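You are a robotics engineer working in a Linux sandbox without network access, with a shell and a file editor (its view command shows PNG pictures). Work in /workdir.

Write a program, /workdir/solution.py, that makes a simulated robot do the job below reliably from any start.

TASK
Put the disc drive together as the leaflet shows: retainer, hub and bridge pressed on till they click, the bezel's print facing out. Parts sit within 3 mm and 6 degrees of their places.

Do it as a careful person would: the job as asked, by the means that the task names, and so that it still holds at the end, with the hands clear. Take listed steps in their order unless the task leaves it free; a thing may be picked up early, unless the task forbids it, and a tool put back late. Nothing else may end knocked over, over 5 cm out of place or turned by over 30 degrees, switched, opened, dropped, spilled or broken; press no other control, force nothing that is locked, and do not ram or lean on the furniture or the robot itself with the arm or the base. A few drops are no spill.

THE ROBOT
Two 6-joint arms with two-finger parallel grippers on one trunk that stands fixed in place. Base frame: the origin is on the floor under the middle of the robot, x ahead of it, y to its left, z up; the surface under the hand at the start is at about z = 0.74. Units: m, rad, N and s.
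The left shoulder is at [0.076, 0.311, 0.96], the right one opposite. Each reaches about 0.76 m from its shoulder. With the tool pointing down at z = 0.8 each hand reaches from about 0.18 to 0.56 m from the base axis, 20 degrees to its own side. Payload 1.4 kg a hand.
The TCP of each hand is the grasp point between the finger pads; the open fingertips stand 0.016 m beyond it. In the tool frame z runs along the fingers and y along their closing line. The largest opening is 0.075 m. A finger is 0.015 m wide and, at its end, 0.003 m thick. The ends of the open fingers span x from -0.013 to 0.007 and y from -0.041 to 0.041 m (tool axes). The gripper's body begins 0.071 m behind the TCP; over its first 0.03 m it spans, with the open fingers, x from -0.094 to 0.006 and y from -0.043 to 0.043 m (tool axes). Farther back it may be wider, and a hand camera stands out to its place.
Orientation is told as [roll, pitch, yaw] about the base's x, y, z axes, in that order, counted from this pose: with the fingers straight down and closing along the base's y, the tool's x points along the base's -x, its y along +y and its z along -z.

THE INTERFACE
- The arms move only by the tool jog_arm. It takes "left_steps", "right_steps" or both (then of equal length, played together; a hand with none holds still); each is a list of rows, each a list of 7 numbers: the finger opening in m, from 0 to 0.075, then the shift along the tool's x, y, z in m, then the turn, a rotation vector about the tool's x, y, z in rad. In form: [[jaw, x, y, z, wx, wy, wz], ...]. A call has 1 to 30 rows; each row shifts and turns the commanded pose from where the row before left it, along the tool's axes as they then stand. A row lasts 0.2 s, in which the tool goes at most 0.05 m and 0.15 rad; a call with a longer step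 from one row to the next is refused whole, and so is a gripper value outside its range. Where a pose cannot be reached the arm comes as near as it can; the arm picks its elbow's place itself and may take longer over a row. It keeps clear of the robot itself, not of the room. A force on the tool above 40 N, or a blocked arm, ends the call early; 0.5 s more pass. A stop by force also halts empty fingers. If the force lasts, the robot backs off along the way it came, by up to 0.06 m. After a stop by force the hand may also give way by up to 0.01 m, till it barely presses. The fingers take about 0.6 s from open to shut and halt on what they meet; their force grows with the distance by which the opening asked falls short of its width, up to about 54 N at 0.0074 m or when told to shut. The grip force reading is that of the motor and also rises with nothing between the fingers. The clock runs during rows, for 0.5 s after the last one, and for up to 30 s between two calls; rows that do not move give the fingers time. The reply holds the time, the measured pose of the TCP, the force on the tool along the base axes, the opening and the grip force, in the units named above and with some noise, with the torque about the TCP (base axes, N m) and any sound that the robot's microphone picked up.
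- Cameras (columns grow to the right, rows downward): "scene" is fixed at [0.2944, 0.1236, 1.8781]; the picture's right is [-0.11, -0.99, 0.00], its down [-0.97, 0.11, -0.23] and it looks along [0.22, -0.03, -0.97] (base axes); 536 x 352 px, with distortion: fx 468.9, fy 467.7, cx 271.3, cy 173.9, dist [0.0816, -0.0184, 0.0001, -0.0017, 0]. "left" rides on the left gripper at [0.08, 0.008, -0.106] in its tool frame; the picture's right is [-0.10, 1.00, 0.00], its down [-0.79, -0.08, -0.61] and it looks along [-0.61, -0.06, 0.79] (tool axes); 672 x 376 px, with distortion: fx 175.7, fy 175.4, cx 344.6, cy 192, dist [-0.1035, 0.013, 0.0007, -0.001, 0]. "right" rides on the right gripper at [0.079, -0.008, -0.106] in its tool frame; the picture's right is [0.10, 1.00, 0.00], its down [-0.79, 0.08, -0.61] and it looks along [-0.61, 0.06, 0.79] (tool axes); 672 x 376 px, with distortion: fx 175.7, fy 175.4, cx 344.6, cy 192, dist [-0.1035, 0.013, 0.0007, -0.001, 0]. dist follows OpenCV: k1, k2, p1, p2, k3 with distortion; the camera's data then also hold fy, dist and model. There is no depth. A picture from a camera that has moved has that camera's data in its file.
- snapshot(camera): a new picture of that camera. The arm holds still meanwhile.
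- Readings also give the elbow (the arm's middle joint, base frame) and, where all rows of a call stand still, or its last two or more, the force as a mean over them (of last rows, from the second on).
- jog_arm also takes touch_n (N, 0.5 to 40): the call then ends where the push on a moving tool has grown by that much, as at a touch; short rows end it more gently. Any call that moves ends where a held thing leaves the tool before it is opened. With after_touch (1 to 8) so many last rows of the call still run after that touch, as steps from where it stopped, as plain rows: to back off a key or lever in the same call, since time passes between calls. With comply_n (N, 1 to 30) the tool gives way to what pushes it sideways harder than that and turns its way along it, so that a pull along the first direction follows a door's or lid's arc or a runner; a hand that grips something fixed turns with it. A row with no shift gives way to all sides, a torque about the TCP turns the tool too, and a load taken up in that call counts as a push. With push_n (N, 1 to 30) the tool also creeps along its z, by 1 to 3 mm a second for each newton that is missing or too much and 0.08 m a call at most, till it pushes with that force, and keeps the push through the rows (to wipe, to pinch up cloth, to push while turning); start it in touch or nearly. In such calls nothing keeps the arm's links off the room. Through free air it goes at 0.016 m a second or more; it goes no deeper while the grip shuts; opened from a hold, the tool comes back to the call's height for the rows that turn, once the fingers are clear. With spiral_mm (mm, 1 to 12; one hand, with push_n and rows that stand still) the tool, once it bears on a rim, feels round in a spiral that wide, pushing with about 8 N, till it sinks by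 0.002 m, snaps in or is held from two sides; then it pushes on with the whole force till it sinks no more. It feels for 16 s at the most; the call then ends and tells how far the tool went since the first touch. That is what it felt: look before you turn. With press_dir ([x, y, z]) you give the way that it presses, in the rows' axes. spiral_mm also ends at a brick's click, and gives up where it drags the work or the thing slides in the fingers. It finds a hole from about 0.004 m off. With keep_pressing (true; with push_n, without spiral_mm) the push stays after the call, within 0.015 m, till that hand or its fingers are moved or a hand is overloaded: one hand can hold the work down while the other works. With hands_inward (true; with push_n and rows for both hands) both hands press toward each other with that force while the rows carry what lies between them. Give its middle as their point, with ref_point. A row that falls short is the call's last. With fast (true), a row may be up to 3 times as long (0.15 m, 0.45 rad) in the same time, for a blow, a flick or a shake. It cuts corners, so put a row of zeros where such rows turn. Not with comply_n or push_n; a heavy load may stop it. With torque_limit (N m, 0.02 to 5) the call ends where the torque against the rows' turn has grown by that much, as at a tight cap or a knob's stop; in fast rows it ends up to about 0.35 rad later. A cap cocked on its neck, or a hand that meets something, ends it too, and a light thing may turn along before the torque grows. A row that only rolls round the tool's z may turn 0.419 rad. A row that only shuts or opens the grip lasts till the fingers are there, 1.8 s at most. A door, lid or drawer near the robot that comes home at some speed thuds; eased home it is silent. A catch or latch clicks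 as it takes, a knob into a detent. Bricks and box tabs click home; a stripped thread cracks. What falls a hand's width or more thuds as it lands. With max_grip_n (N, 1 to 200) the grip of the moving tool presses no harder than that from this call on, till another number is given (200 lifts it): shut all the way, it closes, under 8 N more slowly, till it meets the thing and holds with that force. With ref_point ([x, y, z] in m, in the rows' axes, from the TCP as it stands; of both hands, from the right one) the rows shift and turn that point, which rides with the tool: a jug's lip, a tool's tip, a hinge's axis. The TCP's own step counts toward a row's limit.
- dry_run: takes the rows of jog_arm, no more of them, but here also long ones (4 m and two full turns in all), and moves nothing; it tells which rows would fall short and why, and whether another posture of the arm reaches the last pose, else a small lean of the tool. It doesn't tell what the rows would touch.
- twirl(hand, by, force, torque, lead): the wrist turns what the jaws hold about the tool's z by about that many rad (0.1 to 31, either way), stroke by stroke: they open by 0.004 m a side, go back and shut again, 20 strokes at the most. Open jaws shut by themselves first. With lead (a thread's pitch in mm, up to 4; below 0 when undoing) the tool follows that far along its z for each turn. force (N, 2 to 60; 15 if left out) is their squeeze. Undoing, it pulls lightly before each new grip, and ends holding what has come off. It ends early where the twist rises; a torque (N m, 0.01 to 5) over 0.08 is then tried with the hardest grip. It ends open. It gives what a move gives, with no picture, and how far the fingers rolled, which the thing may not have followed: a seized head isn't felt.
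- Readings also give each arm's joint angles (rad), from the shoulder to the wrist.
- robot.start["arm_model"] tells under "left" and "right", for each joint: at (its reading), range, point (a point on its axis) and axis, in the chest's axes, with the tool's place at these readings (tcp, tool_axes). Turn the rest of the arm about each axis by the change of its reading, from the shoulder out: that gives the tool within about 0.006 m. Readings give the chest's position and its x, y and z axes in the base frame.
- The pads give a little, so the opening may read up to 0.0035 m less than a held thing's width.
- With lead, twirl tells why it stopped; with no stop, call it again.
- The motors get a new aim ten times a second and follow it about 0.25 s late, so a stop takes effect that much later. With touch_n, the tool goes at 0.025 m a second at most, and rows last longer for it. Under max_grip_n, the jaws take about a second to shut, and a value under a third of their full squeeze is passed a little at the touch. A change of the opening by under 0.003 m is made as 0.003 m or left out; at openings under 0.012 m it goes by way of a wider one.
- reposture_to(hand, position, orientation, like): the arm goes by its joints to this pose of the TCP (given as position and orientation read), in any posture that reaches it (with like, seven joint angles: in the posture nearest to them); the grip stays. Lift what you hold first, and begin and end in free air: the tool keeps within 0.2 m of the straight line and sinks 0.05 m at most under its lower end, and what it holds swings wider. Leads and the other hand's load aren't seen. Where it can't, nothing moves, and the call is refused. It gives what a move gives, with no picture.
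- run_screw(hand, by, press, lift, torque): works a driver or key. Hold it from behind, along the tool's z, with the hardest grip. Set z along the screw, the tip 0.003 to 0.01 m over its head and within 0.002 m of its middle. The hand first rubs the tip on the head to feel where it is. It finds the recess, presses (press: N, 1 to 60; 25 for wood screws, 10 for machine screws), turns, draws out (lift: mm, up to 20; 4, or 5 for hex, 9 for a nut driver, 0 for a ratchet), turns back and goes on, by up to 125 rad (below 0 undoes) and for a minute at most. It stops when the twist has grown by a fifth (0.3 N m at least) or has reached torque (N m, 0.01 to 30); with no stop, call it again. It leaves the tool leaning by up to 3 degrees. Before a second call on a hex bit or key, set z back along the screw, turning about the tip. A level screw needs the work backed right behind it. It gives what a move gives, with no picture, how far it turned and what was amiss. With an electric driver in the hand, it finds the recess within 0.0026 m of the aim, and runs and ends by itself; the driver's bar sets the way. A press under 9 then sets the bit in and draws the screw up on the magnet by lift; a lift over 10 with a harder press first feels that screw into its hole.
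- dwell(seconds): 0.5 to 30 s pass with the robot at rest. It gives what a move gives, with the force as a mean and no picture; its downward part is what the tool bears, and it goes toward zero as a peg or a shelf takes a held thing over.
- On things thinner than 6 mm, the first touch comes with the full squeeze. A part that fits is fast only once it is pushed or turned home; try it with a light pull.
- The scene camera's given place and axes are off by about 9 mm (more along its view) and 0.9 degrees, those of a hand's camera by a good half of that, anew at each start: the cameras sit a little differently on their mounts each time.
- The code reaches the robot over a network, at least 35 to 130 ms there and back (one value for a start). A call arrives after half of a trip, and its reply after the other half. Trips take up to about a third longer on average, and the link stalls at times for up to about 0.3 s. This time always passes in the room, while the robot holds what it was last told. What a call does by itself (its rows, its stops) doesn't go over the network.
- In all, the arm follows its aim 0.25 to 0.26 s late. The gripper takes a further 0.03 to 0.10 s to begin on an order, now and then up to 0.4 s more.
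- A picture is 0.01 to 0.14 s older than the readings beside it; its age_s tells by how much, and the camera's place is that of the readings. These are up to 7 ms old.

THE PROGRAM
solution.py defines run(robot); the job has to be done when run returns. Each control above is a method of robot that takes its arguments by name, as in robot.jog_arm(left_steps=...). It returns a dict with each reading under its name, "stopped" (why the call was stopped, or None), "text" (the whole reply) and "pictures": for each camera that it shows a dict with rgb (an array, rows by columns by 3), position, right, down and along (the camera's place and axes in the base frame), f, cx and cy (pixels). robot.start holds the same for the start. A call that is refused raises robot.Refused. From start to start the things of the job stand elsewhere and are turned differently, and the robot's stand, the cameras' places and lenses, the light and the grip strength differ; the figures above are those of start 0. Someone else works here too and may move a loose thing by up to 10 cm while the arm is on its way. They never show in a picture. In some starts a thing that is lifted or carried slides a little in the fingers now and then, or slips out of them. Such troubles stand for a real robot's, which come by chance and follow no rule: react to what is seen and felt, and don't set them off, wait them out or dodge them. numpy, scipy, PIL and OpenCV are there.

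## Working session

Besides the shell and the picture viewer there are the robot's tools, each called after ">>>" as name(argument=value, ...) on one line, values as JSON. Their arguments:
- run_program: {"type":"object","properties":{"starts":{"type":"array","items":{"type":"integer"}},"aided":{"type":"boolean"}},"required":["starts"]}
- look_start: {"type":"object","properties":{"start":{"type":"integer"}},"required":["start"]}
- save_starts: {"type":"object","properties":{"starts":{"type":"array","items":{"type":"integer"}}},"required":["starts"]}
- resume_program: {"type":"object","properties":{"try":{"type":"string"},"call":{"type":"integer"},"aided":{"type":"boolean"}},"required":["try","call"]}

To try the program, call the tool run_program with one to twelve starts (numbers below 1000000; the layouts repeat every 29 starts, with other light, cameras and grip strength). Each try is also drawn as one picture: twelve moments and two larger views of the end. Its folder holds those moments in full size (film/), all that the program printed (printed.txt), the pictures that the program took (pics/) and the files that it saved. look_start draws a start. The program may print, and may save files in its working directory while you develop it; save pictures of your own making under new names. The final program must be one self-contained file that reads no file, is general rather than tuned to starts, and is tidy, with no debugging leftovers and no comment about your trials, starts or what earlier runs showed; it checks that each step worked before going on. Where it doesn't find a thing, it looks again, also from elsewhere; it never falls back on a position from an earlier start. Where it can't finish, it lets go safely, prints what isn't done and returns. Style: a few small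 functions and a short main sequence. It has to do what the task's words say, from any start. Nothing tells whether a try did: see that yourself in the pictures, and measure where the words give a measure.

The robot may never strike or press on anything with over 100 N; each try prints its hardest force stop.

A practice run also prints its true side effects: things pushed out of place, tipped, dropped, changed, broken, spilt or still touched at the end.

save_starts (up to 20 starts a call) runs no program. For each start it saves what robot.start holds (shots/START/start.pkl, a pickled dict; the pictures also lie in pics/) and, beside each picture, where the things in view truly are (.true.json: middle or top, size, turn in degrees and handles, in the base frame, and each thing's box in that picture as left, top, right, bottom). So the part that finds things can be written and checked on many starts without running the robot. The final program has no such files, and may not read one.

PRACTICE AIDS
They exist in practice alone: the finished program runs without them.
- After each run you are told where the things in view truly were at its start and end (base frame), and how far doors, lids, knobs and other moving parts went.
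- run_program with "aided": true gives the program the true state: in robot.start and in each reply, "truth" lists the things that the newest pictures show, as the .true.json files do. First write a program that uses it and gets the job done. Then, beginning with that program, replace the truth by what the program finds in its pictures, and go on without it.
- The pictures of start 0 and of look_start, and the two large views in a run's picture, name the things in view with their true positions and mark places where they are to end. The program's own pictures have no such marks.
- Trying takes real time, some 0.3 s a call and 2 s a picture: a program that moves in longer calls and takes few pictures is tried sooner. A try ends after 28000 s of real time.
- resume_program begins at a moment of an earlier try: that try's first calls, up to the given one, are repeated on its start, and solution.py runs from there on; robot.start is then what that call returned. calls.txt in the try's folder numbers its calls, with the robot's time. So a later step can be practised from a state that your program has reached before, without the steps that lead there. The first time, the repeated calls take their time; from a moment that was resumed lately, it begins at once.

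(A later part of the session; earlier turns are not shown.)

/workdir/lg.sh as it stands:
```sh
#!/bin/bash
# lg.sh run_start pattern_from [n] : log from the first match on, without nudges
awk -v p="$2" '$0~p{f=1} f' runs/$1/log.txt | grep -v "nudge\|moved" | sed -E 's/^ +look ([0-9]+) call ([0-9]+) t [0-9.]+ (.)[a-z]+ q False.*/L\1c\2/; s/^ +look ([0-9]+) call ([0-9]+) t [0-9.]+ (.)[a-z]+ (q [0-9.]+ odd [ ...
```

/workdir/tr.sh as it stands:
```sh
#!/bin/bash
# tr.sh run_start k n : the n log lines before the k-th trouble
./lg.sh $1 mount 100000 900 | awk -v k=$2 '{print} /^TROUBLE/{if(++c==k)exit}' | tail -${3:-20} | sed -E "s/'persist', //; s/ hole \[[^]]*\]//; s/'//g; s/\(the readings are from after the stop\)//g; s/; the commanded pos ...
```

>>> run_program(starts=[203,210,216,217,220,221,223,225,226,228,229,230], aided=true)

```text
start 203: the program ran to its end; ended at 1075 s after 1161 calls; force stops 0; side effects: none; picture: runs/021_start203/film.png
truly, at the start (base frame, m): drive frame middle [0.634, -0.019, 0.768], turned -89.0 degrees; orange damper middle [0.448, -0.024, 0.747], turned -49.0 degrees; orange damper middle [0.47, 0.12, 0.747], turned 56.0 degrees; blue damper middle [0.501, 0.201, 0.747], turned -97.0 degrees; blue damper middle [0.553, 0.112, 0.747], turned -164.0 degrees; white gear middle [0.628, -0.211, 0.748], turned 176.0 degrees; yellow gear middle [0.493, -0.214, 0.748], turned -45.0 degrees; grey gear middle [0.476, -0.113, 0.748], turned 113.0 degrees; laser deck middle [0.681, 0.14, 0.752], turned -8.0 degrees; white disc clamp middle [0.616, -0.147, 0.75], turned -52.0 degrees; front bezel middle [0.702, -0.255, 0.755], turned 64.0 degrees; red gear retainer middle [0.417, -0.157, 0.745], turned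 -68.0 degrees; black spindle hub middle [0.379, 0.16, 0.746], turned -156.0 degrees; clamp bridge middle [0.323, -0.228, 0.744], turned 52.0 degrees; white caddy middle [0.41, 0.395, 0.756], turned -90.0 degrees; red lens brush middle [0.565, 0.555, 0.79], turned 90.0 degrees
truly, at the end (base frame, m): drive frame middle [0.34, -0.001, 0.767], turned -90.0 degrees; orange damper middle [0.33, -0.041, 0.749], turned 76.0 degrees; white gear middle [0.284, 0.035, 0.752], turned -169.0 degrees; yellow gear middle [0.284, 0.009, 0.757], turned 19.0 degrees; grey gear middle [0.284, -0.02, 0.762], turned -93.0 degrees; laser deck middle [0.374, 0.0, 0.766], turned -90.0 degrees; white disc clamp middle [0.345, 0.0, 0.796], turned -21.0 degrees; front bezel middle [0.243, -0.002, 0.758], turned -90.0 degrees; red gear retainer middle [0.284, -0.02, 0.775], turned -38.0 degrees; black spindle hub middle [0.345, 0.0, 0.777], turned -141.0 degrees; clamp bridge middle [0.346, -0.001, 0.791], turned 90.0 degrees; white caddy middle [0.41, 0.395, 0.756], turned -90.0 degrees; small red valve middle [0.504, -0.431, 0.784], turned -82.0 degrees; small red valve middle [0.568, -0.431, 0.784], turned -102.0 degrees; blue can capacitor middle [0.568, -0.495, 0.79], turned -72.0 degrees; red lens brush middle [0.565, 0.555, 0.79], turned 90.0 degrees
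blue damper: the grey gear is not where it was

start 210: the program ran to its end; ended at 1136 s after 1155 calls; force stops 0; side effects: none; picture: runs/021_start210/film.png
truly, at the start (base frame, m): drive frame middle [0.566, -0.042, 0.768], turned -89.0 degrees; orange damper middle [0.474, 0.196, 0.747], turned -60.0 degrees; orange damper middle [0.377, 0.125, 0.745], turned -154.0 degrees; blue damper middle [0.286, 0.137, 0.745], turned 136.0 degrees; blue damper middle [0.343, -0.064, 0.745], turned 19.0 degrees; white gear middle [0.268, -0.276, 0.747], turned -172.0 degrees; yellow gear middle [0.414, -0.092, 0.748], turned -177.0 degrees; grey gear middle [0.322, -0.182, 0.747], turned 95.0 degrees; laser deck middle [0.606, 0.138, 0.752], turned -78.0 degrees; white disc clamp middle [0.48, 0.093, 0.75], turned -105.0 degrees; front bezel middle [0.681, -0.324, 0.755], turned -3.0 degrees; red gear retainer middle [0.432, -0.146, 0.747], turned -176.0 degrees; black spindle hub middle [0.548, -0.168, 0.748], turned -145.0 degrees; clamp bridge middle [0.558, -0.292, 0.745], turned -91.0 degrees; small red valve middle [0.454, -0.431, 0.784], turned -82.0 degrees; small red valve middle [0.518, -0.431, 0.784], turned -102.0 degrees
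truly, at the end (base frame, m): drive frame middle [0.345, -0.001, 0.768], turned -90.0 degrees; orange damper middle [0.335, -0.042, 0.75], turned 123.0 degrees; white gear middle [0.289, 0.034, 0.752], turned -144.0 degrees; yellow gear middle [0.289, 0.008, 0.757], turned -100.0 degrees; grey gear middle [0.289, -0.021, 0.762], turned 157.0 degrees; laser deck middle [0.38, -0.001, 0.767], turned -89.0 degrees; white disc clamp middle [0.351, -0.001, 0.797], turned -36.0 degrees; front bezel middle [0.248, -0.003, 0.758], turned -89.0 degrees; red gear retainer middle [0.289, -0.021, 0.775], turned -131.0 degrees; clamp bridge middle [0.351, -0.001, 0.792], turned 90.0 degrees; small red valve middle [0.454, -0.431, 0.784], turned -82.0 degrees; white caddy middle [0.36, 0.395, 0.756], turned -90.0 degrees; blue can capacitor middle [0.518, -0.495, 0.79], turned -72.0 degrees; blue can capacitor middle [0.582, -0.431, 0.79], turned -84.0 degrees; big brown valve middle [0.582, -0.495, 0.803], turned -99.0 degrees; big brown valve middle [0.646, -0.431, 0.803], turned -78.0 degrees
blue damper: stopped in row 7 (left hand): the held thing left the tool; the commanded pose is now the measured one
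deck: the fingers do not get around the deck

start 216: the program ran to its end; ended at 1096 s after 1125 calls; force stops 0; side effects: none; picture: runs/021_start216/film.png
truly, at the start (base frame, m): drive frame middle [0.575, -0.081, 0.768], turned -89.0 degrees; orange damper middle [0.373, -0.018, 0.745], turned -9.0 degrees; orange damper middle [0.272, 0.171, 0.745], turned 136.0 degrees; blue damper middle [0.443, 0.227, 0.747], turned -91.0 degrees; blue damper middle [0.438, 0.121, 0.747], turned -155.0 degrees; white gear middle [0.624, -0.346, 0.748], turned -37.0 degrees; yellow gear middle [0.336, -0.217, 0.747], turned -47.0 degrees; grey gear middle [0.542, -0.25, 0.748], turned -165.0 degrees; laser deck middle [0.597, 0.144, 0.752], turned 62.0 degrees; white disc clamp middle [0.448, -0.244, 0.75], turned -92.0 degrees; front bezel middle [0.683, -0.286, 0.755], turned -96.0 degrees; red gear retainer middle [0.523, 0.036, 0.747], turned -68.0 degrees; black spindle hub middle [0.42, -0.168, 0.748], turned 25.0 degrees; clamp bridge middle [0.312, -0.082, 0.744], turned -11.0 degrees; small red valve middle [0.454, -0.431, 0.784], turned -82.0 degrees; small red valve middle [0.518, -0.431, 0.784], turned -102.0 degrees
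truly, at the end (base frame, m): drive frame middle [0.338, 0.003, 0.768], turned -89.0 degrees; orange damper middle [0.329, -0.037, 0.75], turned -15.0 degrees; orange damper middle [0.328, 0.043, 0.75], turned 106.0 degrees; blue damper middle [0.418, 0.045, 0.751], turned 77.0 degrees; white gear middle [0.282, 0.038, 0.752], turned -20.0 degrees; yellow gear middle [0.282, 0.012, 0.757], turned 12.0 degrees; grey gear middle [0.283, -0.017, 0.762], turned -103.0 degrees; laser deck middle [0.373, 0.004, 0.767], turned -89.0 degrees; white disc clamp middle [0.344, 0.002, 0.797], turned -61.0 degrees; front bezel middle [0.242, 0.001, 0.758], turned -89.0 degrees; red gear retainer middle [0.283, -0.017, 0.775], turned -127.0 degrees; black spindle hub middle [0.344, 0.003, 0.778], turned 10.0 degrees; clamp bridge middle [0.344, 0.003, 0.792], turned 91.0 degrees; small red valve middle [0.454, -0.431, 0.784], turned -82.0 degrees; white caddy middle [0.36, 0.395, 0.756], turned -90.0 degrees; small red valve middle [0.518, -0.431, 0.784], turned -102.0 degrees
blue damper: the orange damper is not where it was

start 217: the program ran to its end; ended at 1076 s after 1132 calls; force stops 0; side effects: none; picture: runs/021_start217/film.png
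truly, at the start (base frame, m): drive frame middle [0.623, 0.005, 0.768], turned -90.0 degrees; orange damper middle [0.427, 0.155, 0.745], turned -157.0 degrees; orange damper middle [0.4, 0.045, 0.745], turned 33.0 degrees; blue damper middle [0.501, 0.284, 0.747], turned 38.0 degrees; blue damper middle [0.483, -0.092, 0.747], turned -40.0 degrees; white gear middle [0.505, 0.143, 0.748], turned 89.0 degrees; yellow gear middle [0.318, -0.209, 0.747], turned 139.0 degrees; grey gear middle [0.383, -0.063, 0.747], turned -41.0 degrees; laser deck middle [0.653, 0.186, 0.752], turned 94.0 degrees; white disc clamp middle [0.442, -0.153, 0.749], turned -2.0 degrees; front bezel middle [0.69, -0.183, 0.755], turned 81.0 degrees; red gear retainer middle [0.552, 0.166, 0.747], turned 56.0 degrees; black spindle hub middle [0.447, 0.278, 0.748], turned 174.0 degrees; clamp bridge middle [0.569, -0.262, 0.745], turned -158.0 degrees; small red valve middle [0.504, -0.381, 0.784], turned -82.0 degrees; blue can capacitor middle [0.568, -0.445, 0.79], turned -72.0 degrees
truly, at the end (base frame, m): drive frame middle [0.334, 0.004, 0.767], turned -90.0 degrees; orange damper middle [0.323, -0.036, 0.749], turned 121.0 degrees; blue damper middle [0.413, -0.036, 0.749], turned -45.0 degrees; white gear middle [0.278, 0.041, 0.752], turned -60.0 degrees; yellow gear middle [0.278, 0.015, 0.757], turned -180.0 degrees; grey gear middle [0.278, -0.014, 0.762], turned -38.0 degrees; laser deck middle [0.368, 0.004, 0.766], turned -90.0 degrees; white disc clamp middle [0.34, 0.004, 0.796], turned -17.0 degrees; front bezel middle [0.237, 0.005, 0.758], turned -90.0 degrees; red gear retainer middle [0.278, -0.014, 0.775], turned 131.0 degrees; black spindle hub middle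 [0.339, 0.005, 0.777], turned 67.0 degrees; clamp bridge middle [0.34, 0.004, 0.791], turned -90.0 degrees; white caddy middle [0.41, 0.445, 0.756], turned -90.0 degrees; small red valve middle [0.504, -0.381, 0.784], turned -82.0 degrees; blue can capacitor middle [0.568, -0.445, 0.79], turned -72.0 degrees; small red valve middle [0.568, -0.381, 0.784], turned -102.0 degrees
yellow gear: the yellow gear is not where it was

start 220: the program ran to its end; ended at 910 s after 997 calls; force stops 0; side effects: none; picture: runs/021_start220/film.png
truly, at the start (base frame, m): drive frame middle [0.557, -0.037, 0.768], turned -97.0 degrees; orange damper middle [0.39, -0.167, 0.745], turned -77.0 degrees; blue damper middle [0.351, 0.071, 0.745], turned 104.0 degrees; white gear middle [0.298, -0.332, 0.747], turned -92.0 degrees; yellow gear middle [0.446, -0.206, 0.748], turned 6.0 degrees; grey gear middle [0.431, -0.284, 0.748], turned 1.0 degrees; laser deck middle [0.58, 0.146, 0.752], turned 88.0 degrees; white disc clamp middle [0.45, -0.354, 0.75], turned -157.0 degrees; front bezel middle [0.738, -0.345, 0.755], turned 22.0 degrees; red gear retainer middle [0.646, -0.155, 0.747], turned -132.0 degrees; black spindle hub middle [0.391, -0.043, 0.747], turned 77.0 degrees; clamp bridge middle [0.584, -0.277, 0.745], turned -113.0 degrees; small red valve middle [0.454, -0.431, 0.784], turned -82.0 degrees; small red valve middle [0.518, -0.431, 0.784], turned -102.0 degrees; white caddy middle [0.36, 0.395, 0.756], turned -90.0 degrees
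truly, at the end (base frame, m): drive frame middle [0.336, -0.004, 0.768], turned -89.0 degrees; orange damper middle [0.327, -0.044, 0.75], turned -3.0 degrees; white gear middle [0.28, 0.031, 0.752], turned -18.0 degrees; yellow gear middle [0.28, 0.006, 0.757], turned 67.0 degrees; grey gear middle [0.281, -0.023, 0.762], turned 77.0 degrees; laser deck middle [0.371, -0.003, 0.767], turned -89.0 degrees; white disc clamp middle [0.342, -0.004, 0.797], turned -52.0 degrees; front bezel middle [0.24, -0.005, 0.758], turned -89.0 degrees; red gear retainer middle [0.281, -0.023, 0.775], turned -100.0 degrees; clamp bridge middle [0.342, -0.004, 0.792], turned 91.0 degrees; small red valve middle [0.454, -0.431, 0.784], turned -82.0 degrees; white caddy middle [0.36, 0.395, 0.756], turned -90.0 degrees; white cartridge fuse middle [0.454, -0.495, 0.757], turned 90.0 degrees; small red valve middle [0.518, -0.431, 0.784], turned -102.0 degrees; blue can capacitor middle [0.518, -0.495, 0.79], turned -72.0 degrees; red lens brush middle [0.515, 0.555, 0.79], turned 90.0 degrees

start 221: the program ran to its end; ended at 1115 s after 1200 calls; force stops 0; side effects: none; picture: runs/021_start221/film.png
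truly, at the start (base frame, m): drive frame middle [0.535, 0.005, 0.768], turned -92.0 degrees; orange damper middle [0.321, 0.042, 0.745], turned 160.0 degrees; blue damper middle [0.606, 0.113, 0.747], turned 26.0 degrees; blue damper middle [0.433, 0.141, 0.747], turned 126.0 degrees; white gear middle [0.642, -0.31, 0.748], turned 71.0 degrees; yellow gear middle [0.42, -0.153, 0.748], turned 86.0 degrees; grey gear middle [0.481, -0.194, 0.748], turned 165.0 degrees; laser deck middle [0.606, 0.223, 0.752], turned 16.0 degrees; white disc clamp middle [0.499, -0.124, 0.75], turned 88.0 degrees; front bezel middle [0.315, -0.172, 0.754], turned -28.0 degrees; red gear retainer middle [0.439, -0.294, 0.747], turned -72.0 degrees; black spindle hub middle [0.37, -0.061, 0.746], turned -153.0 degrees; clamp bridge middle [0.609, -0.199, 0.745], turned -90.0 degrees; small red valve middle [0.454, -0.381, 0.784], turned -82.0 degrees; small red valve middle [0.518, -0.381, 0.784], turned -102.0 degrees; blue can capacitor middle [0.582, -0.381, 0.79], turned -84.0 degrees
truly, at the end (base frame, m): drive frame middle [0.338, -0.003, 0.768], turned -89.0 degrees; orange damper middle [0.328, -0.043, 0.75], turned 163.0 degrees; white gear middle [0.281, 0.033, 0.752], turned 175.0 degrees; yellow gear middle [0.281, 0.007, 0.757], turned 147.0 degrees; grey gear middle [0.282, -0.022, 0.762], turned -135.0 degrees; laser deck middle [0.372, -0.002, 0.767], turned -89.0 degrees; white disc clamp middle [0.343, -0.003, 0.797], turned 14.0 degrees; front bezel middle [0.241, -0.004, 0.758], turned -89.0 degrees; red gear retainer middle [0.282, -0.022, 0.775], turned -12.0 degrees; black spindle hub middle [0.343, -0.002, 0.778], turned 177.0 degrees; clamp bridge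 middle [0.344, -0.002, 0.792], turned -90.0 degrees; small red valve middle [0.454, -0.381, 0.784], turned -82.0 degrees; white caddy middle [0.36, 0.445, 0.756], turned -90.0 degrees; blue can capacitor middle [0.518, -0.445, 0.79], turned -72.0 degrees; small red valve middle [0.518, -0.381, 0.784], turned -102.0 degrees; big brown valve middle [0.582, -0.445, 0.803], turned -99.0 degrees
blue damper: the hub is not where it was

start 223: the program ran to its end; ended at 1657 s after 1550 calls; force stops 0; side effects: none; picture: runs/021_start223/film.png
truly, at the start (base frame, m): drive frame middle [0.611, -0.095, 0.768], turned -90.0 degrees; orange damper middle [0.545, 0.044, 0.747], turned -63.0 degrees; orange damper middle [0.396, -0.14, 0.745], turned 4.0 degrees; blue damper middle [0.536, 0.116, 0.747], turned -11.0 degrees; blue damper middle [0.417, -0.054, 0.745], turned -54.0 degrees; white gear middle [0.579, -0.288, 0.748], turned -126.0 degrees; yellow gear middle [0.451, -0.169, 0.748], turned -69.0 degrees; grey gear middle [0.526, -0.373, 0.748], turned -176.0 degrees; laser deck middle [0.65, 0.112, 0.752], turned 2.0 degrees; white disc clamp middle [0.555, -0.217, 0.75], turned -7.0 degrees; front bezel middle [0.749, -0.334, 0.755], turned -72.0 degrees; red gear retainer middle [0.728, -0.24, 0.747], turned 35.0 degrees; black spindle hub middle [0.462, 0.168, 0.748], turned 176.0 degrees; clamp bridge middle [0.365, -0.338, 0.744], turned -6.0 degrees; small red valve middle [0.504, -0.481, 0.784], turned -82.0 degrees; blue can capacitor middle [0.568, -0.545, 0.79], turned -72.0 degrees
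truly, at the end (base frame, m): drive frame middle [0.342, -0.008, 0.767], turned -90.0 degrees; orange damper middle [0.332, -0.048, 0.749], turned 48.0 degrees; white gear middle [0.287, 0.028, 0.752], turned 54.0 degrees; yellow gear middle [0.286, 0.002, 0.757], turned -24.0 degrees; grey gear middle [0.287, -0.027, 0.762], turned -117.0 degrees; laser deck middle [0.377, -0.007, 0.766], turned -90.0 degrees; white disc clamp middle [0.348, -0.009, 0.796], turned 42.0 degrees; front bezel middle [0.771, -0.328, 0.746], turned -68.0 degrees; red gear retainer middle [0.287, -0.027, 0.775], turned 21.0 degrees; clamp bridge middle [0.348, -0.008, 0.791], turned 90.0 degrees; white caddy middle [0.41, 0.345, 0.756], turned -90.0 degrees; small red valve middle [0.504, -0.481, 0.784], turned -82.0 degrees; small red valve middle [0.568, -0.481, 0.784], turned -102.0 degrees; red lens brush middle [0.565, 0.505, 0.79], turned 90.0 degrees; blue can capacitor middle [0.568, -0.545, 0.79], turned -72.0 degrees; teal spray bottle middle [0.565, 0.585, 0.797], turned -90.0 degrees
blue damper: the blue damper is not where it was
retainer: the fingers missed the bezel
deck: the deck is not where it was
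bezel: the bezel is not to be seen
bezel: the bezel is not to be seen
bezel: the hand does not settle
bezel: the bezel is not where it was
bezel: the bezel is not where it was
Not done: bezel

start 225: the program ran to its end; ended at 1018 s after 1104 calls; force stops 0; side effects: none; picture: runs/021_start225/film.png
truly, at the start (base frame, m): drive frame middle [0.595, -0.025, 0.768], turned -80.0 degrees; orange damper middle [0.394, 0.127, 0.745], turned 96.0 degrees; orange damper middle [0.558, 0.102, 0.747], turned 114.0 degrees; blue damper middle [0.424, 0.21, 0.745], turned -116.0 degrees; blue damper middle [0.345, 0.246, 0.745], turned 158.0 degrees; white gear middle [0.421, -0.115, 0.747], turned 164.0 degrees; yellow gear middle [0.323, -0.227, 0.747], turned 167.0 degrees; grey gear middle [0.422, -0.002, 0.747], turned 115.0 degrees; laser deck middle [0.644, 0.201, 0.752], turned 111.0 degrees; white disc clamp middle [0.333, -0.318, 0.748], turned 57.0 degrees; front bezel middle [0.508, -0.184, 0.755], turned -3.0 degrees; black spindle hub middle [0.496, 0.212, 0.748], turned 55.0 degrees; clamp bridge middle [0.685, -0.236, 0.745], turned 91.0 degrees; small red valve middle [0.504, -0.381, 0.784], turned -82.0 degrees; small red valve middle [0.568, -0.381, 0.784], turned -102.0 degrees; white caddy middle [0.41, 0.445, 0.756], turned -90.0 degrees
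truly, at the end (base frame, m): drive frame middle [0.336, 0.006, 0.767], turned -89.0 degrees; orange damper middle [0.327, -0.034, 0.749], turned 108.0 degrees; white gear middle [0.28, 0.042, 0.752], turned -136.0 degrees; yellow gear middle [0.28, 0.015, 0.757], turned -133.0 degrees; grey gear middle [0.281, -0.013, 0.762], turned 178.0 degrees; laser deck middle [0.371, 0.008, 0.766], turned -89.0 degrees; white disc clamp middle [0.342, 0.007, 0.796], turned -166.0 degrees; front bezel middle [0.24, 0.006, 0.758], turned -89.0 degrees; red gear retainer middle [0.281, -0.013, 0.775], turned -112.0 degrees; clamp bridge middle [0.342, 0.007, 0.791], turned 91.0 degrees; white caddy middle [0.41, 0.445, 0.756], turned -90.0 degrees; small red valve middle [0.504, -0.381, 0.784], turned -82.0 degrees; blue can capacitor middle [0.568, -0.445, 0.79], turned -72.0 degrees; small red valve middle [0.568, -0.381, 0.784], turned -102.0 degrees; red lens brush middle [0.565, 0.605, 0.79], turned 90.0 degrees; big brown valve middle [0.632, -0.445, 0.803], turned -99.0 degrees

start 226: the program ran to its end; ended at 1174 s after 1287 calls; force stops 0; side effects: none; picture: runs/021_start226/film.png
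truly, at the start (base frame, m): drive frame middle [0.554, 0.027, 0.768], turned -88.0 degrees; orange damper middle [0.531, 0.299, 0.747], turned 136.0 degrees; orange damper middle [0.388, 0.327, 0.745], turned -48.0 degrees; blue damper middle [0.44, 0.261, 0.747], turned 108.0 degrees; blue damper middle [0.386, 0.027, 0.745], turned 2.0 degrees; white gear middle [0.339, 0.078, 0.747], turned -107.0 degrees; yellow gear middle [0.363, -0.028, 0.747], turned -111.0 degrees; grey gear middle [0.497, -0.162, 0.748], turned 176.0 degrees; laser deck middle [0.593, 0.196, 0.752], turned -134.0 degrees; white disc clamp middle [0.48, 0.152, 0.75], turned -103.0 degrees; front bezel middle [0.745, -0.232, 0.755], turned 170.0 degrees; red gear retainer middle [0.312, 0.025, 0.745], turned 168.0 degrees; black spindle hub middle [0.611, 0.311, 0.748], turned 6.0 degrees; clamp bridge middle [0.584, -0.183, 0.745], turned -90.0 degrees; small red valve middle [0.454, -0.331, 0.784], turned -82.0 degrees; blue can capacitor middle [0.518, -0.395, 0.79], turned -72.0 degrees
truly, at the end (base frame, m): drive frame middle [0.344, 0.002, 0.768], turned -89.0 degrees; orange damper middle [0.334, -0.038, 0.75], turned 88.0 degrees; white gear middle [0.288, 0.038, 0.752], turned -153.0 degrees; yellow gear middle [0.288, 0.012, 0.757], turned 142.0 degrees; grey gear middle [0.288, -0.017, 0.762], turned -123.0 degrees; laser deck middle [0.378, 0.003, 0.767], turned -89.0 degrees; white disc clamp middle [0.349, 0.003, 0.797], turned -57.0 degrees; front bezel middle [0.247, 0.001, 0.758], turned -90.0 degrees; red gear retainer middle [0.288, -0.017, 0.775], turned 143.0 degrees; clamp bridge middle [0.35, 0.003, 0.792], turned -90.0 degrees; white caddy middle [0.36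, 0.495, 0.756], turned -90.0 degrees; small red valve middle [0.454, -0.331, 0.784], turned -82.0 degrees; blue can capacitor middle [0.518, -0.395, 0.79], turned -72.0 degrees; small red valve middle [0.518, -0.331, 0.784], turned -102.0 degrees; big brown valve middle [0.582, -0.395, 0.803], turned -99.0 degrees; amplifier chassis middle [0.55, -0.625, 0.806], turned -90.0 degrees

start 228: the program ran to its end; ended at 1403 s after 1440 calls; force stops 0; side effects: none; picture: runs/021_start228/film.png
truly, at the start (base frame, m): drive frame middle [0.613, -0.002, 0.768], turned -89.0 degrees; orange damper middle [0.454, 0.119, 0.747], turned 80.0 degrees; orange damper middle [0.732, 0.281, 0.747], turned 153.0 degrees; blue damper middle [0.44, 0.158, 0.745], turned -171.0 degrees; blue damper middle [0.368, 0.147, 0.745], turned 72.0 degrees; white gear middle [0.513, -0.285, 0.748], turned 67.0 degrees; yellow gear middle [0.396, -0.172, 0.747], turned -143.0 degrees; grey gear middle [0.342, -0.286, 0.747], turned -105.0 degrees; laser deck middle [0.602, 0.2, 0.752], turned 176.0 degrees; white disc clamp middle [0.525, -0.155, 0.75], turned -20.0 degrees; front bezel middle [0.734, -0.205, 0.755], turned -89.0 degrees; red gear retainer middle [0.477, -0.026, 0.747], turned -27.0 degrees; black spindle hub middle [0.431, 0.011, 0.746], turned -31.0 degrees; clamp bridge middle [0.648, -0.177, 0.745], turned -87.0 degrees; white caddy middle [0.41, 0.445, 0.756], turned -90.0 degrees; small red valve middle [0.504, -0.381, 0.784], turned -82.0 degrees
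truly, at the end (base frame, m): drive frame middle [0.34, 0.005, 0.767], turned -90.0 degrees; orange damper middle [0.331, -0.036, 0.749], turned -158.0 degrees; white gear middle [0.284, 0.04, 0.752], turned 138.0 degrees; yellow gear middle [0.284, 0.014, 0.757], turned -84.0 degrees; grey gear middle [0.285, -0.015, 0.762], turned -27.0 degrees; laser deck middle [0.375, 0.005, 0.766], turned -90.0 degrees; white disc clamp middle [0.346, 0.004, 0.796], turned 115.0 degrees; front bezel middle [0.747, -0.205, 0.746], turned -91.0 degrees; red gear retainer middle [0.284, -0.015, 0.775], turned 45.0 degrees; clamp bridge middle [0.346, 0.005, 0.791], turned -89.0 degrees; white caddy middle [0.41, 0.445, 0.756], turned -90.0 degrees; small red valve middle [0.504, -0.381, 0.784], turned -82.0 degrees; blue can capacitor middle [0.568, -0.445, 0.79], turned -72.0 degrees; small red valve middle [0.568, -0.381, 0.784], turned -102.0 degrees; red lens brush middle [0.565, 0.605, 0.79], turned 90.0 degrees; big brown valve middle [0.632, -0.445, 0.803], turned -99.0 degrees
orange damper: stopped in row 7 (left hand): the held thing left the tool; the commanded pose is now the measured one
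deck: the deck is not where it was
bezel: the fingers missed the bezel
bezel: the hand does not settle
bezel: the bezel is not to be seen
bezel: the bezel is not to be seen
bezel: the bezel is not to be seen
Not done: bezel

start 229: the program ran to its end; ended at 974 s after 1067 calls; force stops 1, the hardest at 40 N; side effects: none; picture: runs/021_start229/film.png
truly, at the start (base frame, m): drive frame middle [0.458, -0.052, 0.768], turned -90.0 degrees; orange damper middle [0.261, 0.155, 0.745], turned 38.0 degrees; blue damper middle [0.31, 0.218, 0.745], turned 79.0 degrees; blue damper middle [0.308, 0.037, 0.745], turned 160.0 degrees; white gear middle [0.459, -0.259, 0.748], turned 45.0 degrees; yellow gear middle [0.533, -0.204, 0.748], turned -100.0 degrees; grey gear middle [0.395, -0.345, 0.748], turned -138.0 degrees; laser deck middle [0.558, 0.135, 0.752], turned -100.0 degrees; white disc clamp middle [0.371, -0.171, 0.748], turned 92.0 degrees; front bezel middle [0.682, -0.308, 0.755], turned -127.0 degrees; red gear retainer middle [0.379, -0.23, 0.745], turned -29.0 degrees; black spindle hub middle [0.275, -0.011, 0.746], turned 99.0 degrees; clamp bridge middle [0.643, -0.082, 0.745], turned 67.0 degrees; small red valve middle [0.454, -0.431, 0.784], turned -82.0 degrees; small red valve middle [0.518, -0.431, 0.784], turned -102.0 degrees; blue can capacitor middle [0.582, -0.431, 0.79], turned -84.0 degrees
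truly, at the end (base frame, m): drive frame middle [0.335, -0.001, 0.768], turned -90.0 degrees; orange damper middle [0.325, -0.041, 0.75], turned 35.0 degrees; orange damper middle [0.325, 0.039, 0.75], turned 48.0 degrees; blue damper middle [0.415, 0.039, 0.751], turned -45.0 degrees; blue damper middle [0.415, -0.041, 0.751], turned -117.0 degrees; white gear middle [0.279, 0.035, 0.752], turned 107.0 degrees; yellow gear middle [0.279, 0.009, 0.757], turned 85.0 degrees; grey gear middle [0.279, -0.02, 0.762], turned -60.0 degrees; laser deck middle [0.369, -0.002, 0.767], turned -90.0 degrees; white disc clamp middle [0.341, -0.002, 0.797], turned 122.0 degrees; front bezel middle [0.238, -0.002, 0.758], turned -89.0 degrees; red gear retainer middle [0.279, -0.02, 0.775], turned 16.0 degrees; clamp bridge middle [0.341, -0.001, 0.792], turned 90.0 degrees; small red valve middle [0.454, -0.431, 0.784], turned -82.0 degrees; white caddy middle [0.36, 0.395, 0.756], turned -90.0 degrees; white cartridge fuse middle [0.454, -0.495, 0.757], turned 90.0 degrees

start 230: the program ran to its end; ended at 913 s after 1033 calls; force stops 0; side effects: none; picture: runs/021_start230/film.png
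truly, at the start (base frame, m): drive frame middle [0.545, -0.051, 0.768], turned -89.0 degrees; orange damper middle [0.342, 0.02, 0.745], turned 74.0 degrees; orange damper middle [0.237, -0.014, 0.745], turned 109.0 degrees; blue damper middle [0.479, 0.055, 0.747], turned 85.0 degrees; blue damper middle [0.289, -0.043, 0.745], turned 12.0 degrees; white gear middle [0.41, -0.217, 0.748], turned -98.0 degrees; yellow gear middle [0.38, -0.031, 0.747], turned 136.0 degrees; grey gear middle [0.455, -0.284, 0.748], turned 75.0 degrees; laser deck middle [0.512, 0.181, 0.752], turned 90.0 degrees; white disc clamp middle [0.383, -0.328, 0.748], turned -140.0 degrees; front bezel middle [0.674, -0.276, 0.755], turned -91.0 degrees; black spindle hub middle [0.578, 0.09, 0.748], turned 144.0 degrees; clamp bridge middle [0.582, -0.294, 0.745], turned -73.0 degrees; small red valve middle [0.454, -0.431, 0.784], turned -82.0 degrees; small red valve middle [0.518, -0.431, 0.784], turned -102.0 degrees; white caddy middle [0.36, 0.395, 0.756], turned -90.0 degrees
truly, at the end (base frame, m): drive frame middle [0.339, -0.006, 0.768], turned -86.0 degrees; white gear middle [0.28, 0.025, 0.752], turned -20.0 degrees; yellow gear middle [0.282, 0.0, 0.757], turned 166.0 degrees; grey gear middle [0.284, -0.029, 0.762], turned 153.0 degrees; laser deck middle [0.373, -0.004, 0.767], turned -86.0 degrees; white disc clamp middle [0.344, -0.007, 0.797], turned -92.0 degrees; front bezel middle [0.242, -0.012, 0.758], turned -86.0 degrees; red gear retainer middle [0.284, -0.029, 0.775], turned -57.0 degrees; black spindle hub middle [0.344, -0.006, 0.778], turned 103.0 degrees; clamp bridge middle [0.344, -0.006, 0.792], turned 94.0 degrees; white caddy middle [0.36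, 0.395, 0.756], turned -90.0 degrees; small red valve middle [0.518, -0.431, 0.784], turned -102.0 degrees; blue can capacitor middle [0.518, -0.495, 0.79], turned -72.0 degrees; red lens brush middle [0.515, 0.555, 0.79], turned 90.0 degrees; blue can capacitor middle [0.582, -0.431, 0.79], turned -84.0 degrees; big brown valve middle [0.582, -0.495, 0.803], turned -99.0 degrees
```

```bash
cd /workdir; cp -r src old/src7; ./tr.sh 021_start223 2 24 200; echo; ./tr.sh 021_start228 3 24 200; grep -h "SHIFT bezel" runs/021*/log.txt runs/018*/log.txt; grep -h -B1 "leaning" runs/021*/log.txt runs/018*/log.txt | grep leaning
```

```text
 PUT 0.006 [ 0.3 -0.2 ]
L211c736 hold 0.159 [-0.6 0.0 -0. 0. -0. 0. ] err [ 0.2 -0.5 -1.6] true-seat [198. -20. 27.5] tilt 0
 sink 12.7 short 3.406 [ 0. 35. 0. 0. -1. 0.]
 sink 8.0 short 7.8 [ 2. 2. -2. -2. 1. 0.]
SHIFT retainer right (0, 0, 0) tilt 0.8 lean 0.0 cost 5.0 0.613 elbow 0.761 [ 0.7 -0.2]
SHIFT bezel right (0, 0, 0) tilt 0.958 lean 0.8 cost 3.293 0.642 elbow 1.027 [ 0.7 -0.3]
L212c749 spot bezel 0.426 [ 2.0 -1. 1.8 23.7 -2.1 -13.5 ] z 0.0 tilt 0
L213c752 spot bezel 0.416 [ 0.1 -0.3 0.0 7.2 -7.8 -6.4] z 0.648 tilt 0
 line_up 0 height -1.625 off [ -0.7 -3.8 0.0 -18.0 3.2 -11.8]
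L214c755 spot bezel 0.402 [ 0.2 0.6 1.0 7.6 -5.5 -1.6] z 0.591 tilt 0
 line_up 1 height -1.806 off [-0.7 -0.7 -0.6 -1.1 3.4 -4.5]
L215c758 spot bezel 0.442 [ 1.5 0.3 0.0 -1.2 -12.5 -3.5] z 1.498 tilt 0
 line_up 0 height 25.046 off [ 13.4 -3.4 21.1 -16.1 -40.6 -9.4]
L216c761 spot bezel 0.385 [ 2.4 0.4 1.0 7.7 -12.1 2.1] z 1.832 tilt 0
 line_up 1 height 8.454 off [-1.3 1.4 -1.9 5.8 8.8 5.4]
L217c764 spot bezel 0.413 [ 2.8 0.9 -0.2 5.4 -12.5 -0.9] z 2.935 tilt 0
 line_up 2 height 8.037 off [-0.7 -0.7 -0.7 -0.6 3.5 -5.0]
 sink 14.037 short 3.666 [ 2. 16. 0. -2. 2. 0.]
 sink 8.0 short 7.997 [-2. 2. 0. -7. -2. 0.]
 touched -0.292 z 2.887 r 0.682 [1.5 2.0 0.6]
L218c769 spot bezel 0.413 [ 2.6 0.4 -2.6 1.8 -13.3 -5.1] z 2.893 tilt 0
 around [-0.6 -1.0 -1.3]
 gripped 0.0 10 at [13.7 -0. 25.7]
TROUBLE the fingers missed the bezel [mount, shift, take]

 press 3 [0.6 1.7 6.8] [ 0.2 -0.9 -1.2 -1.4 1.3 -2. ] 0
L333c1208 q 0.602 odd 3 hold 0.424 [ 0.0 -0.2 0. -0. -0. 0. ] err [-0.7 -0.4 -1.1] true-seat [ 1. -0. 1.5] tilt 1
 HOME 0 0.492
L334c1209 q 0.607 odd 2 hold 0.447 [ 0.0 -0.2 0. -0. -0. 0. ] err [-0.7 -0.5 -1. ] true-seat [ 1. -0. 1.5] tilt 1
L335c1214 q 0.642 odd 0DONE clamp 0.642 0.688 [ 0.2 0.5 0.2 -10.8 1.6 0. ] err [-1. 0. -1.5] true-seat [ 1. -0. 1.5] tilt 0
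STEP bezel 0
SHIFT bezel right (0, 0, 0) tilt 0.819 lean -0.8 cost 3.189 0.244 elbow 0.995 [ 0.7 -0.2]
L336c1217 spot bezel 0.442 [-2.3 0.4 2.7 11.5 -1.5 22.2 ] z 0.0 tilt 0
L337c1220 spot bezel 0.427 [ 2.6 -0.3 1.4 8.8 0.9 -4.1 ] z 0.475 tilt 0
 line_up 0 height -0.739 off [-1.0 1.3 -1.1 15.1 7.0 -4.5]
L338c1223 spot bezel 0.419 [ 1.2 -1.5 1.5 13.1 0.4 5.9] z -0.014 tilt 0
 line_up 0 height 24.068 off [ 12.5 2.2 19.4 0.8 -37.9 4.9 ]
L339c1226 spot bezel 0.314 [ -1.6 -0.2 0.8 10.5 3.3 -53.8] z 0.214 tilt 90
 line_up 1 height 10.123 off [ -1.0 0.8 0.8 -4.8 -3.4 -52.5]
L340c1229 spot bezel 0.296 [ 0.8 3.4 -1.8 19.4 0.5 -7.4] z 1.146 tilt 90
 line_up 2 height 10.751 off [ -1.2 -6.3 -0.9 -35.9 4.1 -12.1 ]
L341c1232 spot bezel 0.309 [-1.1 3.5 -2.6 29.2 0.2 -0.7] z 2.361 tilt 90
 line_up 3 height 10.961 off [ 0.7 0.1 0.7 -0.2 -3.9 1.2]
 sink 16.961 short 6.2 [ 2. 17. 0. -3. 2. 0.]
 touched 0.6 z 2.992 r 0.672 [1.2 1.6 1.4]
L342c1235 spot bezel 0.402 [ -1.6 -2.0 4.3 -27.8 -0.9 -6.2] z 2.989 tilt 90
 around [-1.3 -2.1 -1.3]
 gripped 0.0 10 at [ 2.8 0. 29.4]
TROUBLE the fingers missed the bezel [mount, shift, take]
SHIFT bezel right (0, 0, 0) tilt 0.79 lean -0.6 cost 2.183 0.628 elbow 1.204 [ 0.71 -0.25]
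SHIFT bezel right (0, 0, 0) tilt 0.75 lean 0.0 cost 1.206 0.646 elbow 1.193 [ 0.68 -0.32]
SHIFT bezel right (0, 0, 0) tilt 0.602 lean 0.6 cost 2.224 0.566 elbow 1.154 [ 0.68 -0.29]
SHIFT bezel right (0, 0, 0) tilt 0.7 lean 0.7 cost 2.54 0.227 elbow 1.115 [ 0.69 -0.19]
SHIFT bezel right (0, 0, 0) tilt 0.958 lean -0.8 cost 3.746 0.638 elbow 0.769 [ 0.74 -0.34]
SHIFT bezel right (0, 0, 0) tilt 0.0 lean 0.0 cost 0.132 0.616 elbow 2.17 [ 0.31 -0.17]
SHIFT bezel right (0, 0, 0) tilt 0.958 lean 0.8 cost 3.293 0.642 elbow 1.027 [ 0.75 -0.33]
SHIFT bezel left (-45, 0, 0) tilt 0.282 lean -0.2 cost 9.796 0.751 elbow 1.205 [ 0.32 -0.02]
SHIFT bezel right (45, 0, 0) tilt 0.249 lean 0.2 cost 9.077 0.563 elbow 1.16 [0.32 0.01]
SHIFT bezel right (-45, 0, 0) tilt 0.49 lean 0.2 cost 10.392 0.647 elbow 1.93 [ 0.32 -0.01]
SHIFT bezel right (0, 0, 0) tilt 0.15 lean 0.0 cost 0.272 0.604 elbow 1.2 [ 0.51 -0.19]
SHIFT bezel right (45, 0, 0) tilt 0.755 lean 0.1 cost 2.803 0.589 elbow 0.926 [ 0.75 -0.23]
SHIFT bezel right (0, 0, 0) tilt 0.819 lean -0.8 cost 3.189 0.244 elbow 0.995 [ 0.74 -0.21]
SHIFT bezel left (-45, 0, 0) tilt 0.18 lean -0.1 cost 9.323 0.634 elbow 1.379 [ 0.32 -0.01]
SHIFT bezel right (0, 0, 0) tilt 0.736 lean -0.7 cost 2.479 0.4 elbow 1.176 [ 0.68 -0.31]
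SHIFT bezel right (0, 0, 0) tilt 0.502 lean -0.5 cost 2.046 0.279 elbow 1.094 [ 0.67 -0.28]
SHIFT bezel right (0, 0, 0) tilt 0.4 lean 0.4 cost 2.944 0.535 elbow 0.82 [ 0.66 -0.2 ]
SHIFT bezel right (45, 0, 0) tilt 0.676 lean -0.2 cost 1.93 0.473 elbow 1.205 [ 0.66 -0.16]
SHIFT bezel left (0, 0, 0) tilt 0.363 lean 0.1 cost 1.18 1.143 elbow 0.977 [ 0.46 -0.07]
SHIFT bezel right (0, 0, 0) tilt 0.801 lean 0.8 cost 3.161 0.345 elbow 0.952 [ 0.72 -0.09]
SHIFT bezel right (0, 0, 0) tilt 0.602 lean 0.6 cost 2.333 0.828 elbow 1.311 [ 0.66 -0.19]
SHIFT bezel right (0, 0, 0) tilt 0.0 lean 0.0 cost 0.207 0.827 elbow 1.911 [ 0.34 -0.09]
SHIFT bezel right (0, 0, 0) tilt 0.692 lean -0.5 cost 1.963 0.409 elbow 1.157 [ 0.64 -0.07]
SHIFT bezel right (0, 0, 0) tilt 0.7 lean 0.7 cost 2.528 0.225 elbow 1.122 [ 0.69 -0.19]
SHIFT bezel left (0, 0, 0) tilt 0.3 lean 0.3 cost 2.412 1.305 elbow 2.253 [0.3  0.44]
SHIFT bezel right (-45, 0, 0) tilt 0.15 lean 0.0 cost 1.038 0.623 elbow 1.165 [0.33 0.14]
  leaning [ -1.05  -1.03  -0.87  11.51 -95.2   -8.51] 8.8
  leaning [  0.94  -0.17  -2.62 -16.49   5.48   4.37] 9.1
  leaning [ -0.35  -1.66  -3.44 -62.71 -17.08   1.86] 9.0
  leaning [  0.22  -0.19   2.77  36.91 -53.36   0.77] 9.0
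  leaning [-6.22 -0.25 -0.67 15.14  6.47 -3.56] 9.1
  leaning [ -2.6   -1.    -1.43 -36.21  21.79  16.58] 9.2
  leaning [ 0.25  0.84  0.79  3.79 -9.49 -8.93] 9.1
  leaning [   4.48   -0.06    6.01   -6.62 -169.07    5.8 ] 9.3
  leaning [ -1.1   -0.82   0.7  -16.54 -19.24  15.35] 9.2
  leaning [ -4.6    0.32  -0.75 -26.23  33.08   6.42] 9.0
  leaning [-0.68 -0.09 -3.99 -0.28 13.93 -4.16] 9.0
  leaning [ 0.26  0.53 -3.78 16.01  6.75  3.26] 9.2
  leaning [ 0.67  0.1  -2.18 -0.81  1.98  9.72] 9.1
  leaning [ -0.38   0.12  -2.73 -11.5   18.35  -8.66] 9.1
  leaning [ -4.04   7.87 -10.59 361.96 112.21  -9.37] 2.7
```

```bash
cd /workdir; cat exp/e8.py; cat plan_test.py; ./tr.sh 021_start210 2 30 200; ./tr.sh 021_start210 1 5 200;  ./tr.sh 021_start228 1 5 200; grep -B3 -A3 "passed its limit" runs/021_start229/log.txt | cut -c1-200
```

```text
@recorded
def run(robot):
    cell = Cell(robot, robot.start)
    print(persist(cell, cell.parts[-1]))
from rp import *
import lib,sys
out=[];lib.log=lambda *a:out.append(a)
c=Cell(None,pickle.load(open('shots/26/start.pkl','rb')));L=pickle.load(open('layouts.pkl','rb'))
class V:quality=1
c.look=lambda *a,**k:V
def gap(c,arm,tool,opening,but):
    g=gripper_shape(opening,arm.mirror);P=np.r_[g.skin,g.points];P=apply(tool,P[P[:,2]<.009]);d=1
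    for sh,T in c.scene(but=but):
        Q=apply(inv(T),P)
        for pl,*_ in sh.solids:d=min(d,(Q@pl[:,:3].T+pl[:,3]).max(1).min())
    return d*1e3
def take(c,p,g):
    o=out[-1];g.arm.held=p;p.in_hand=inv(g.tool);P=p.pose;g.arm.held=None;d=gap(c,g.arm,P@g.tool,g.opening,p)
    if o[0]=='SHIFT':line.append(f"{p.name[:3]}{'' if g.hold is p.holds[0] else p.holds.index(g.hold)}"+(f"({g.arm.side[0]}{o[5]:.2f}"+(f" l{g.lean:.1f}" if g.lean else '')+f" e{o[12]:.2f} c{g.cost:.1f}+{o[10]:.1f})" if g.cost+o[10]>2.5 else ''))
    elif o[2]>2:line.append(f'{p.name}!{o[2]:.1f}')
    if d<4:line.append(f'[{p.name[:3]} GAP {d:.0f}]')
    take.p=p
def put(c,a,places,costs):p=take.p;p.pose=best_place(c.relief(p),a,inv(p.in_hand),places,costs)[1]
def seat(c,a,s):
    p=take.p;d=gap(c,a,c.frame.pose@s@inv(p.in_hand),(p.holds[0].width+9)*MM,p);p.in_frame=s
    if d<(2.5 if p.name=='bezel' else 5):line.append(f'[{p.name[:3]} SEATGAP {d:.0f}]')
lib.take,lib.put_down,lib.seat_part,lib.let_go,lib.check_seat=take,put,seat,lambda *a:0,lambda *a:0
for s in map(int,sys.argv[1:]):
    c.frame,c.parts=frame_part(),leaflet();line=[];t0=time.time();c.table=Table()
    rest=list(L[s])
    for p in [c.frame]+c.parts:
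        t=max((t for t in rest if t['name'].endswith(p.name)),key=lambda t:t['centre'][1],default=None)
        if not t:line.append('no-'+p.name);continue
        rest.remove(t);p.pose=flat(*t['centre'][:2],TABLE,np.radians(t['yaw']))
    if s<12:_,c.table.taken,c.table.rim=pickle.load(open(f'v/found{s}.pkl','rb'))
    else:
        y=np.mean([f([p.pose[1,3] for p in c.loose()]) for f in (min,max)])
        cv2.rectangle(c.table.rim,*[tuple(int(v) for v in cell_of(np.array(a))[::-1]) for a in ((.39,y-.37),(.76,y+.37))],1,1)
        for t in rest:
            if t['size'][2]>.02:a,b,h=np.array(t['size'])/2;cv2.fillConvexPoly(c.table.taken,np.c_[cell_of(apply(true_pose(t),[(-a,-b,0),(a,-b,0),(a,b,0),(-a,b,0)]))[::-1]],1)
    for p in c.loose():
        try:mount(c,p)
        except Trouble as e:line.append(str(e).upper())
    print(s,f'{time.time()-t0:.0f}s',*line,flush=True)
 sink 8.0 short 7.404 [ 0. 0. 2. 0. 0. -1.]
 touched -4.9 z 0.721 r 0.534 [0.8 0.4 0.5]
L195c722 spot deck 0.536 [ 2.1 1.3 -1.3 0.3 2.0 -1.9] z 0.877 tilt 0
 around [-6.4 -0.1 3.4 ]
L196c723 spot deck 0.513 [ 1.5 1.7 -1.2 -0.2 2.1 0.2] z 0.821 tilt 0
 line_up 0 height 10.549 off [ 11.1 -3.8 10.3 -12.3 -29.2 3.2]
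L197c726 spot deck 0.541 [ 0.9 2.9 -0.1 -0.3 -1.2 0.4] z 0.802 tilt 0
 line_up 1 height 18.555 off [ 11.2 -4.3 11.6 -14.0 -27.9 1.2]
L198c729 spot deck 0.565 [ 1.3 2.6 -1.0 1.6 -2.7 0.8] z 1.462 tilt 0
 line_up 2 height 8.082 off [ 2.1 -0.6 0.6 -3.2 -8.1 2.1]
L199c732 spot deck 0.559 [ 1.7 2.8 -0.8 3.3 -3.8 0.2] z 1.737 tilt 0
 line_up 3 height 8.117 off [ 1.7 -0.4 0.5 -1.9 -7.0 0.5]
L200c735 spot deck 0.567 [ 0.9 2.5 -1.8 5.5 -1.4 -0.6] z 2.202 tilt 0
 line_up 4 height 7.895 off [-1.1 0.2 -0.3 0.7 4.8 0.9]
 sink 13.895 short 10.186 [ 0. 7. 0. 0. -2. 0.]
 touched 4.366 z 6.357 r 0.544 [0.9 0.4 0.6]
L201c738 spot deck 0.537 [ 4.4 6.4 -5.7 1.4 -1.5 -1.3 ] z 6.248 tilt 0
 around [ 8.1 0.1 -3.6]
L202c739 spot deck 0.539 [ 4.6 7.0 -5.2 0.8 -0.9 0.1] z 5.813 tilt 0
 line_up 0 height -9.997 off [-12.4 4.0 -10.9 12.7 36.1 0.6]
L203c742 spot deck 0.538 [ 4.7 7.4 -5.3 -0.3 -0.4 0.0] z 5.595 tilt 0
 line_up 1 height -1.973 off [-12.4 4.0 -11.1 12.8 37.0 0.7]
L204c745 spot deck 0.551 [ 4.3 6.9 -5.2 0.4 2.3 1.1] z 5.667 tilt 0
 line_up 2 height 6.331 off [ 0.3 -0.0 0.1 -0.3 -1.2 0.9]
 sink 12.331 short 2.375 [ 0. 19. 0. 0. 0. 0.]
 sink 8.0 short 7.394 [ 0. 2. -1. -2. 0. 0.]
 touched -4.659 z 0.798 r 0.534 [0.7 0.4 0.5]
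L205c750 spot deck 0.503 [ 1.7 2.4 -1.2 -0.6 2.7 1.0] z 0.947 tilt 0
 around [-5.9 -0.2 3.0]
TROUBLE the fingers do not get around the deck [mount, shift, take, reach_for]
 line_up 1 height 0.163 off [-0.2 0.3 -0.1 0.8 0.9 2.1]
 gripped 12.6 12.5 at [ 28.4 -68.3 31.7]
 PUT 0.136 [0.3 0. ]
 !! 193.8 stopped in row 7 (left hand): the held thing left the tool [stopped in row 7 (left hand): the held thing left the tool]
TROUBLE stopped in row 7 (left hand): the held thing left the tool [mount, shift, put_down, go_over, travel, follow, play]
 around [0.4 0.6 0.1]
 gripped 27.5 30 at [ 7.8 17.7 17.4]
 PUT 1.339 [ 0.2 -0.1]
 !! 383.3 stopped in row 7 (left hand): the held thing left the tool [stopped in row 7 (left hand): the held thing left the tool]
TROUBLE stopped in row 7 (left hand): the held thing left the tool [mount, shift, put_down, go_over, travel, follow, play]
  hold 0.104 [ 0.49  1.22  0.   -0.    0.    0.  ] hole [0. 0.] err [-0.5 -2.7 -0.6] true-seat [-122.1  131.2  156.5] tilt 2
   moved 13 [   7.89  450.81  193.44 -633.99    0.      0.  ] left [ 0.89 -1.19 -7.56 -1.99 -2.   -4.  ] [ 3.55 -1.86  2.82]
  sink 11.333 short 7.162 [ 0. 13.  0. -7.  0.  0.]
  !! 392.4 stopped in row 2 (left hand): the force on the tool passed its limit at 40 N (the readings are from after the stop); the commanded pose is now the measured one ['stopped in row 2 (left hand
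   moved 7 [   0.   -269.5   -43.    312.72    4.13   -4.04] left [ -2.    13.5  -10.     8.72   0.14   3.97] [ 0.46  0.58 -3.47]
PART orange damper 0.19 left 0.0
   moved 3 [  0.   -50.42 -22.98  73.42   0.     0.  ] left [ 0.    3.58 -8.98 17.42  0.   -1.  ] [-0.59  0.26 -1.08]
```

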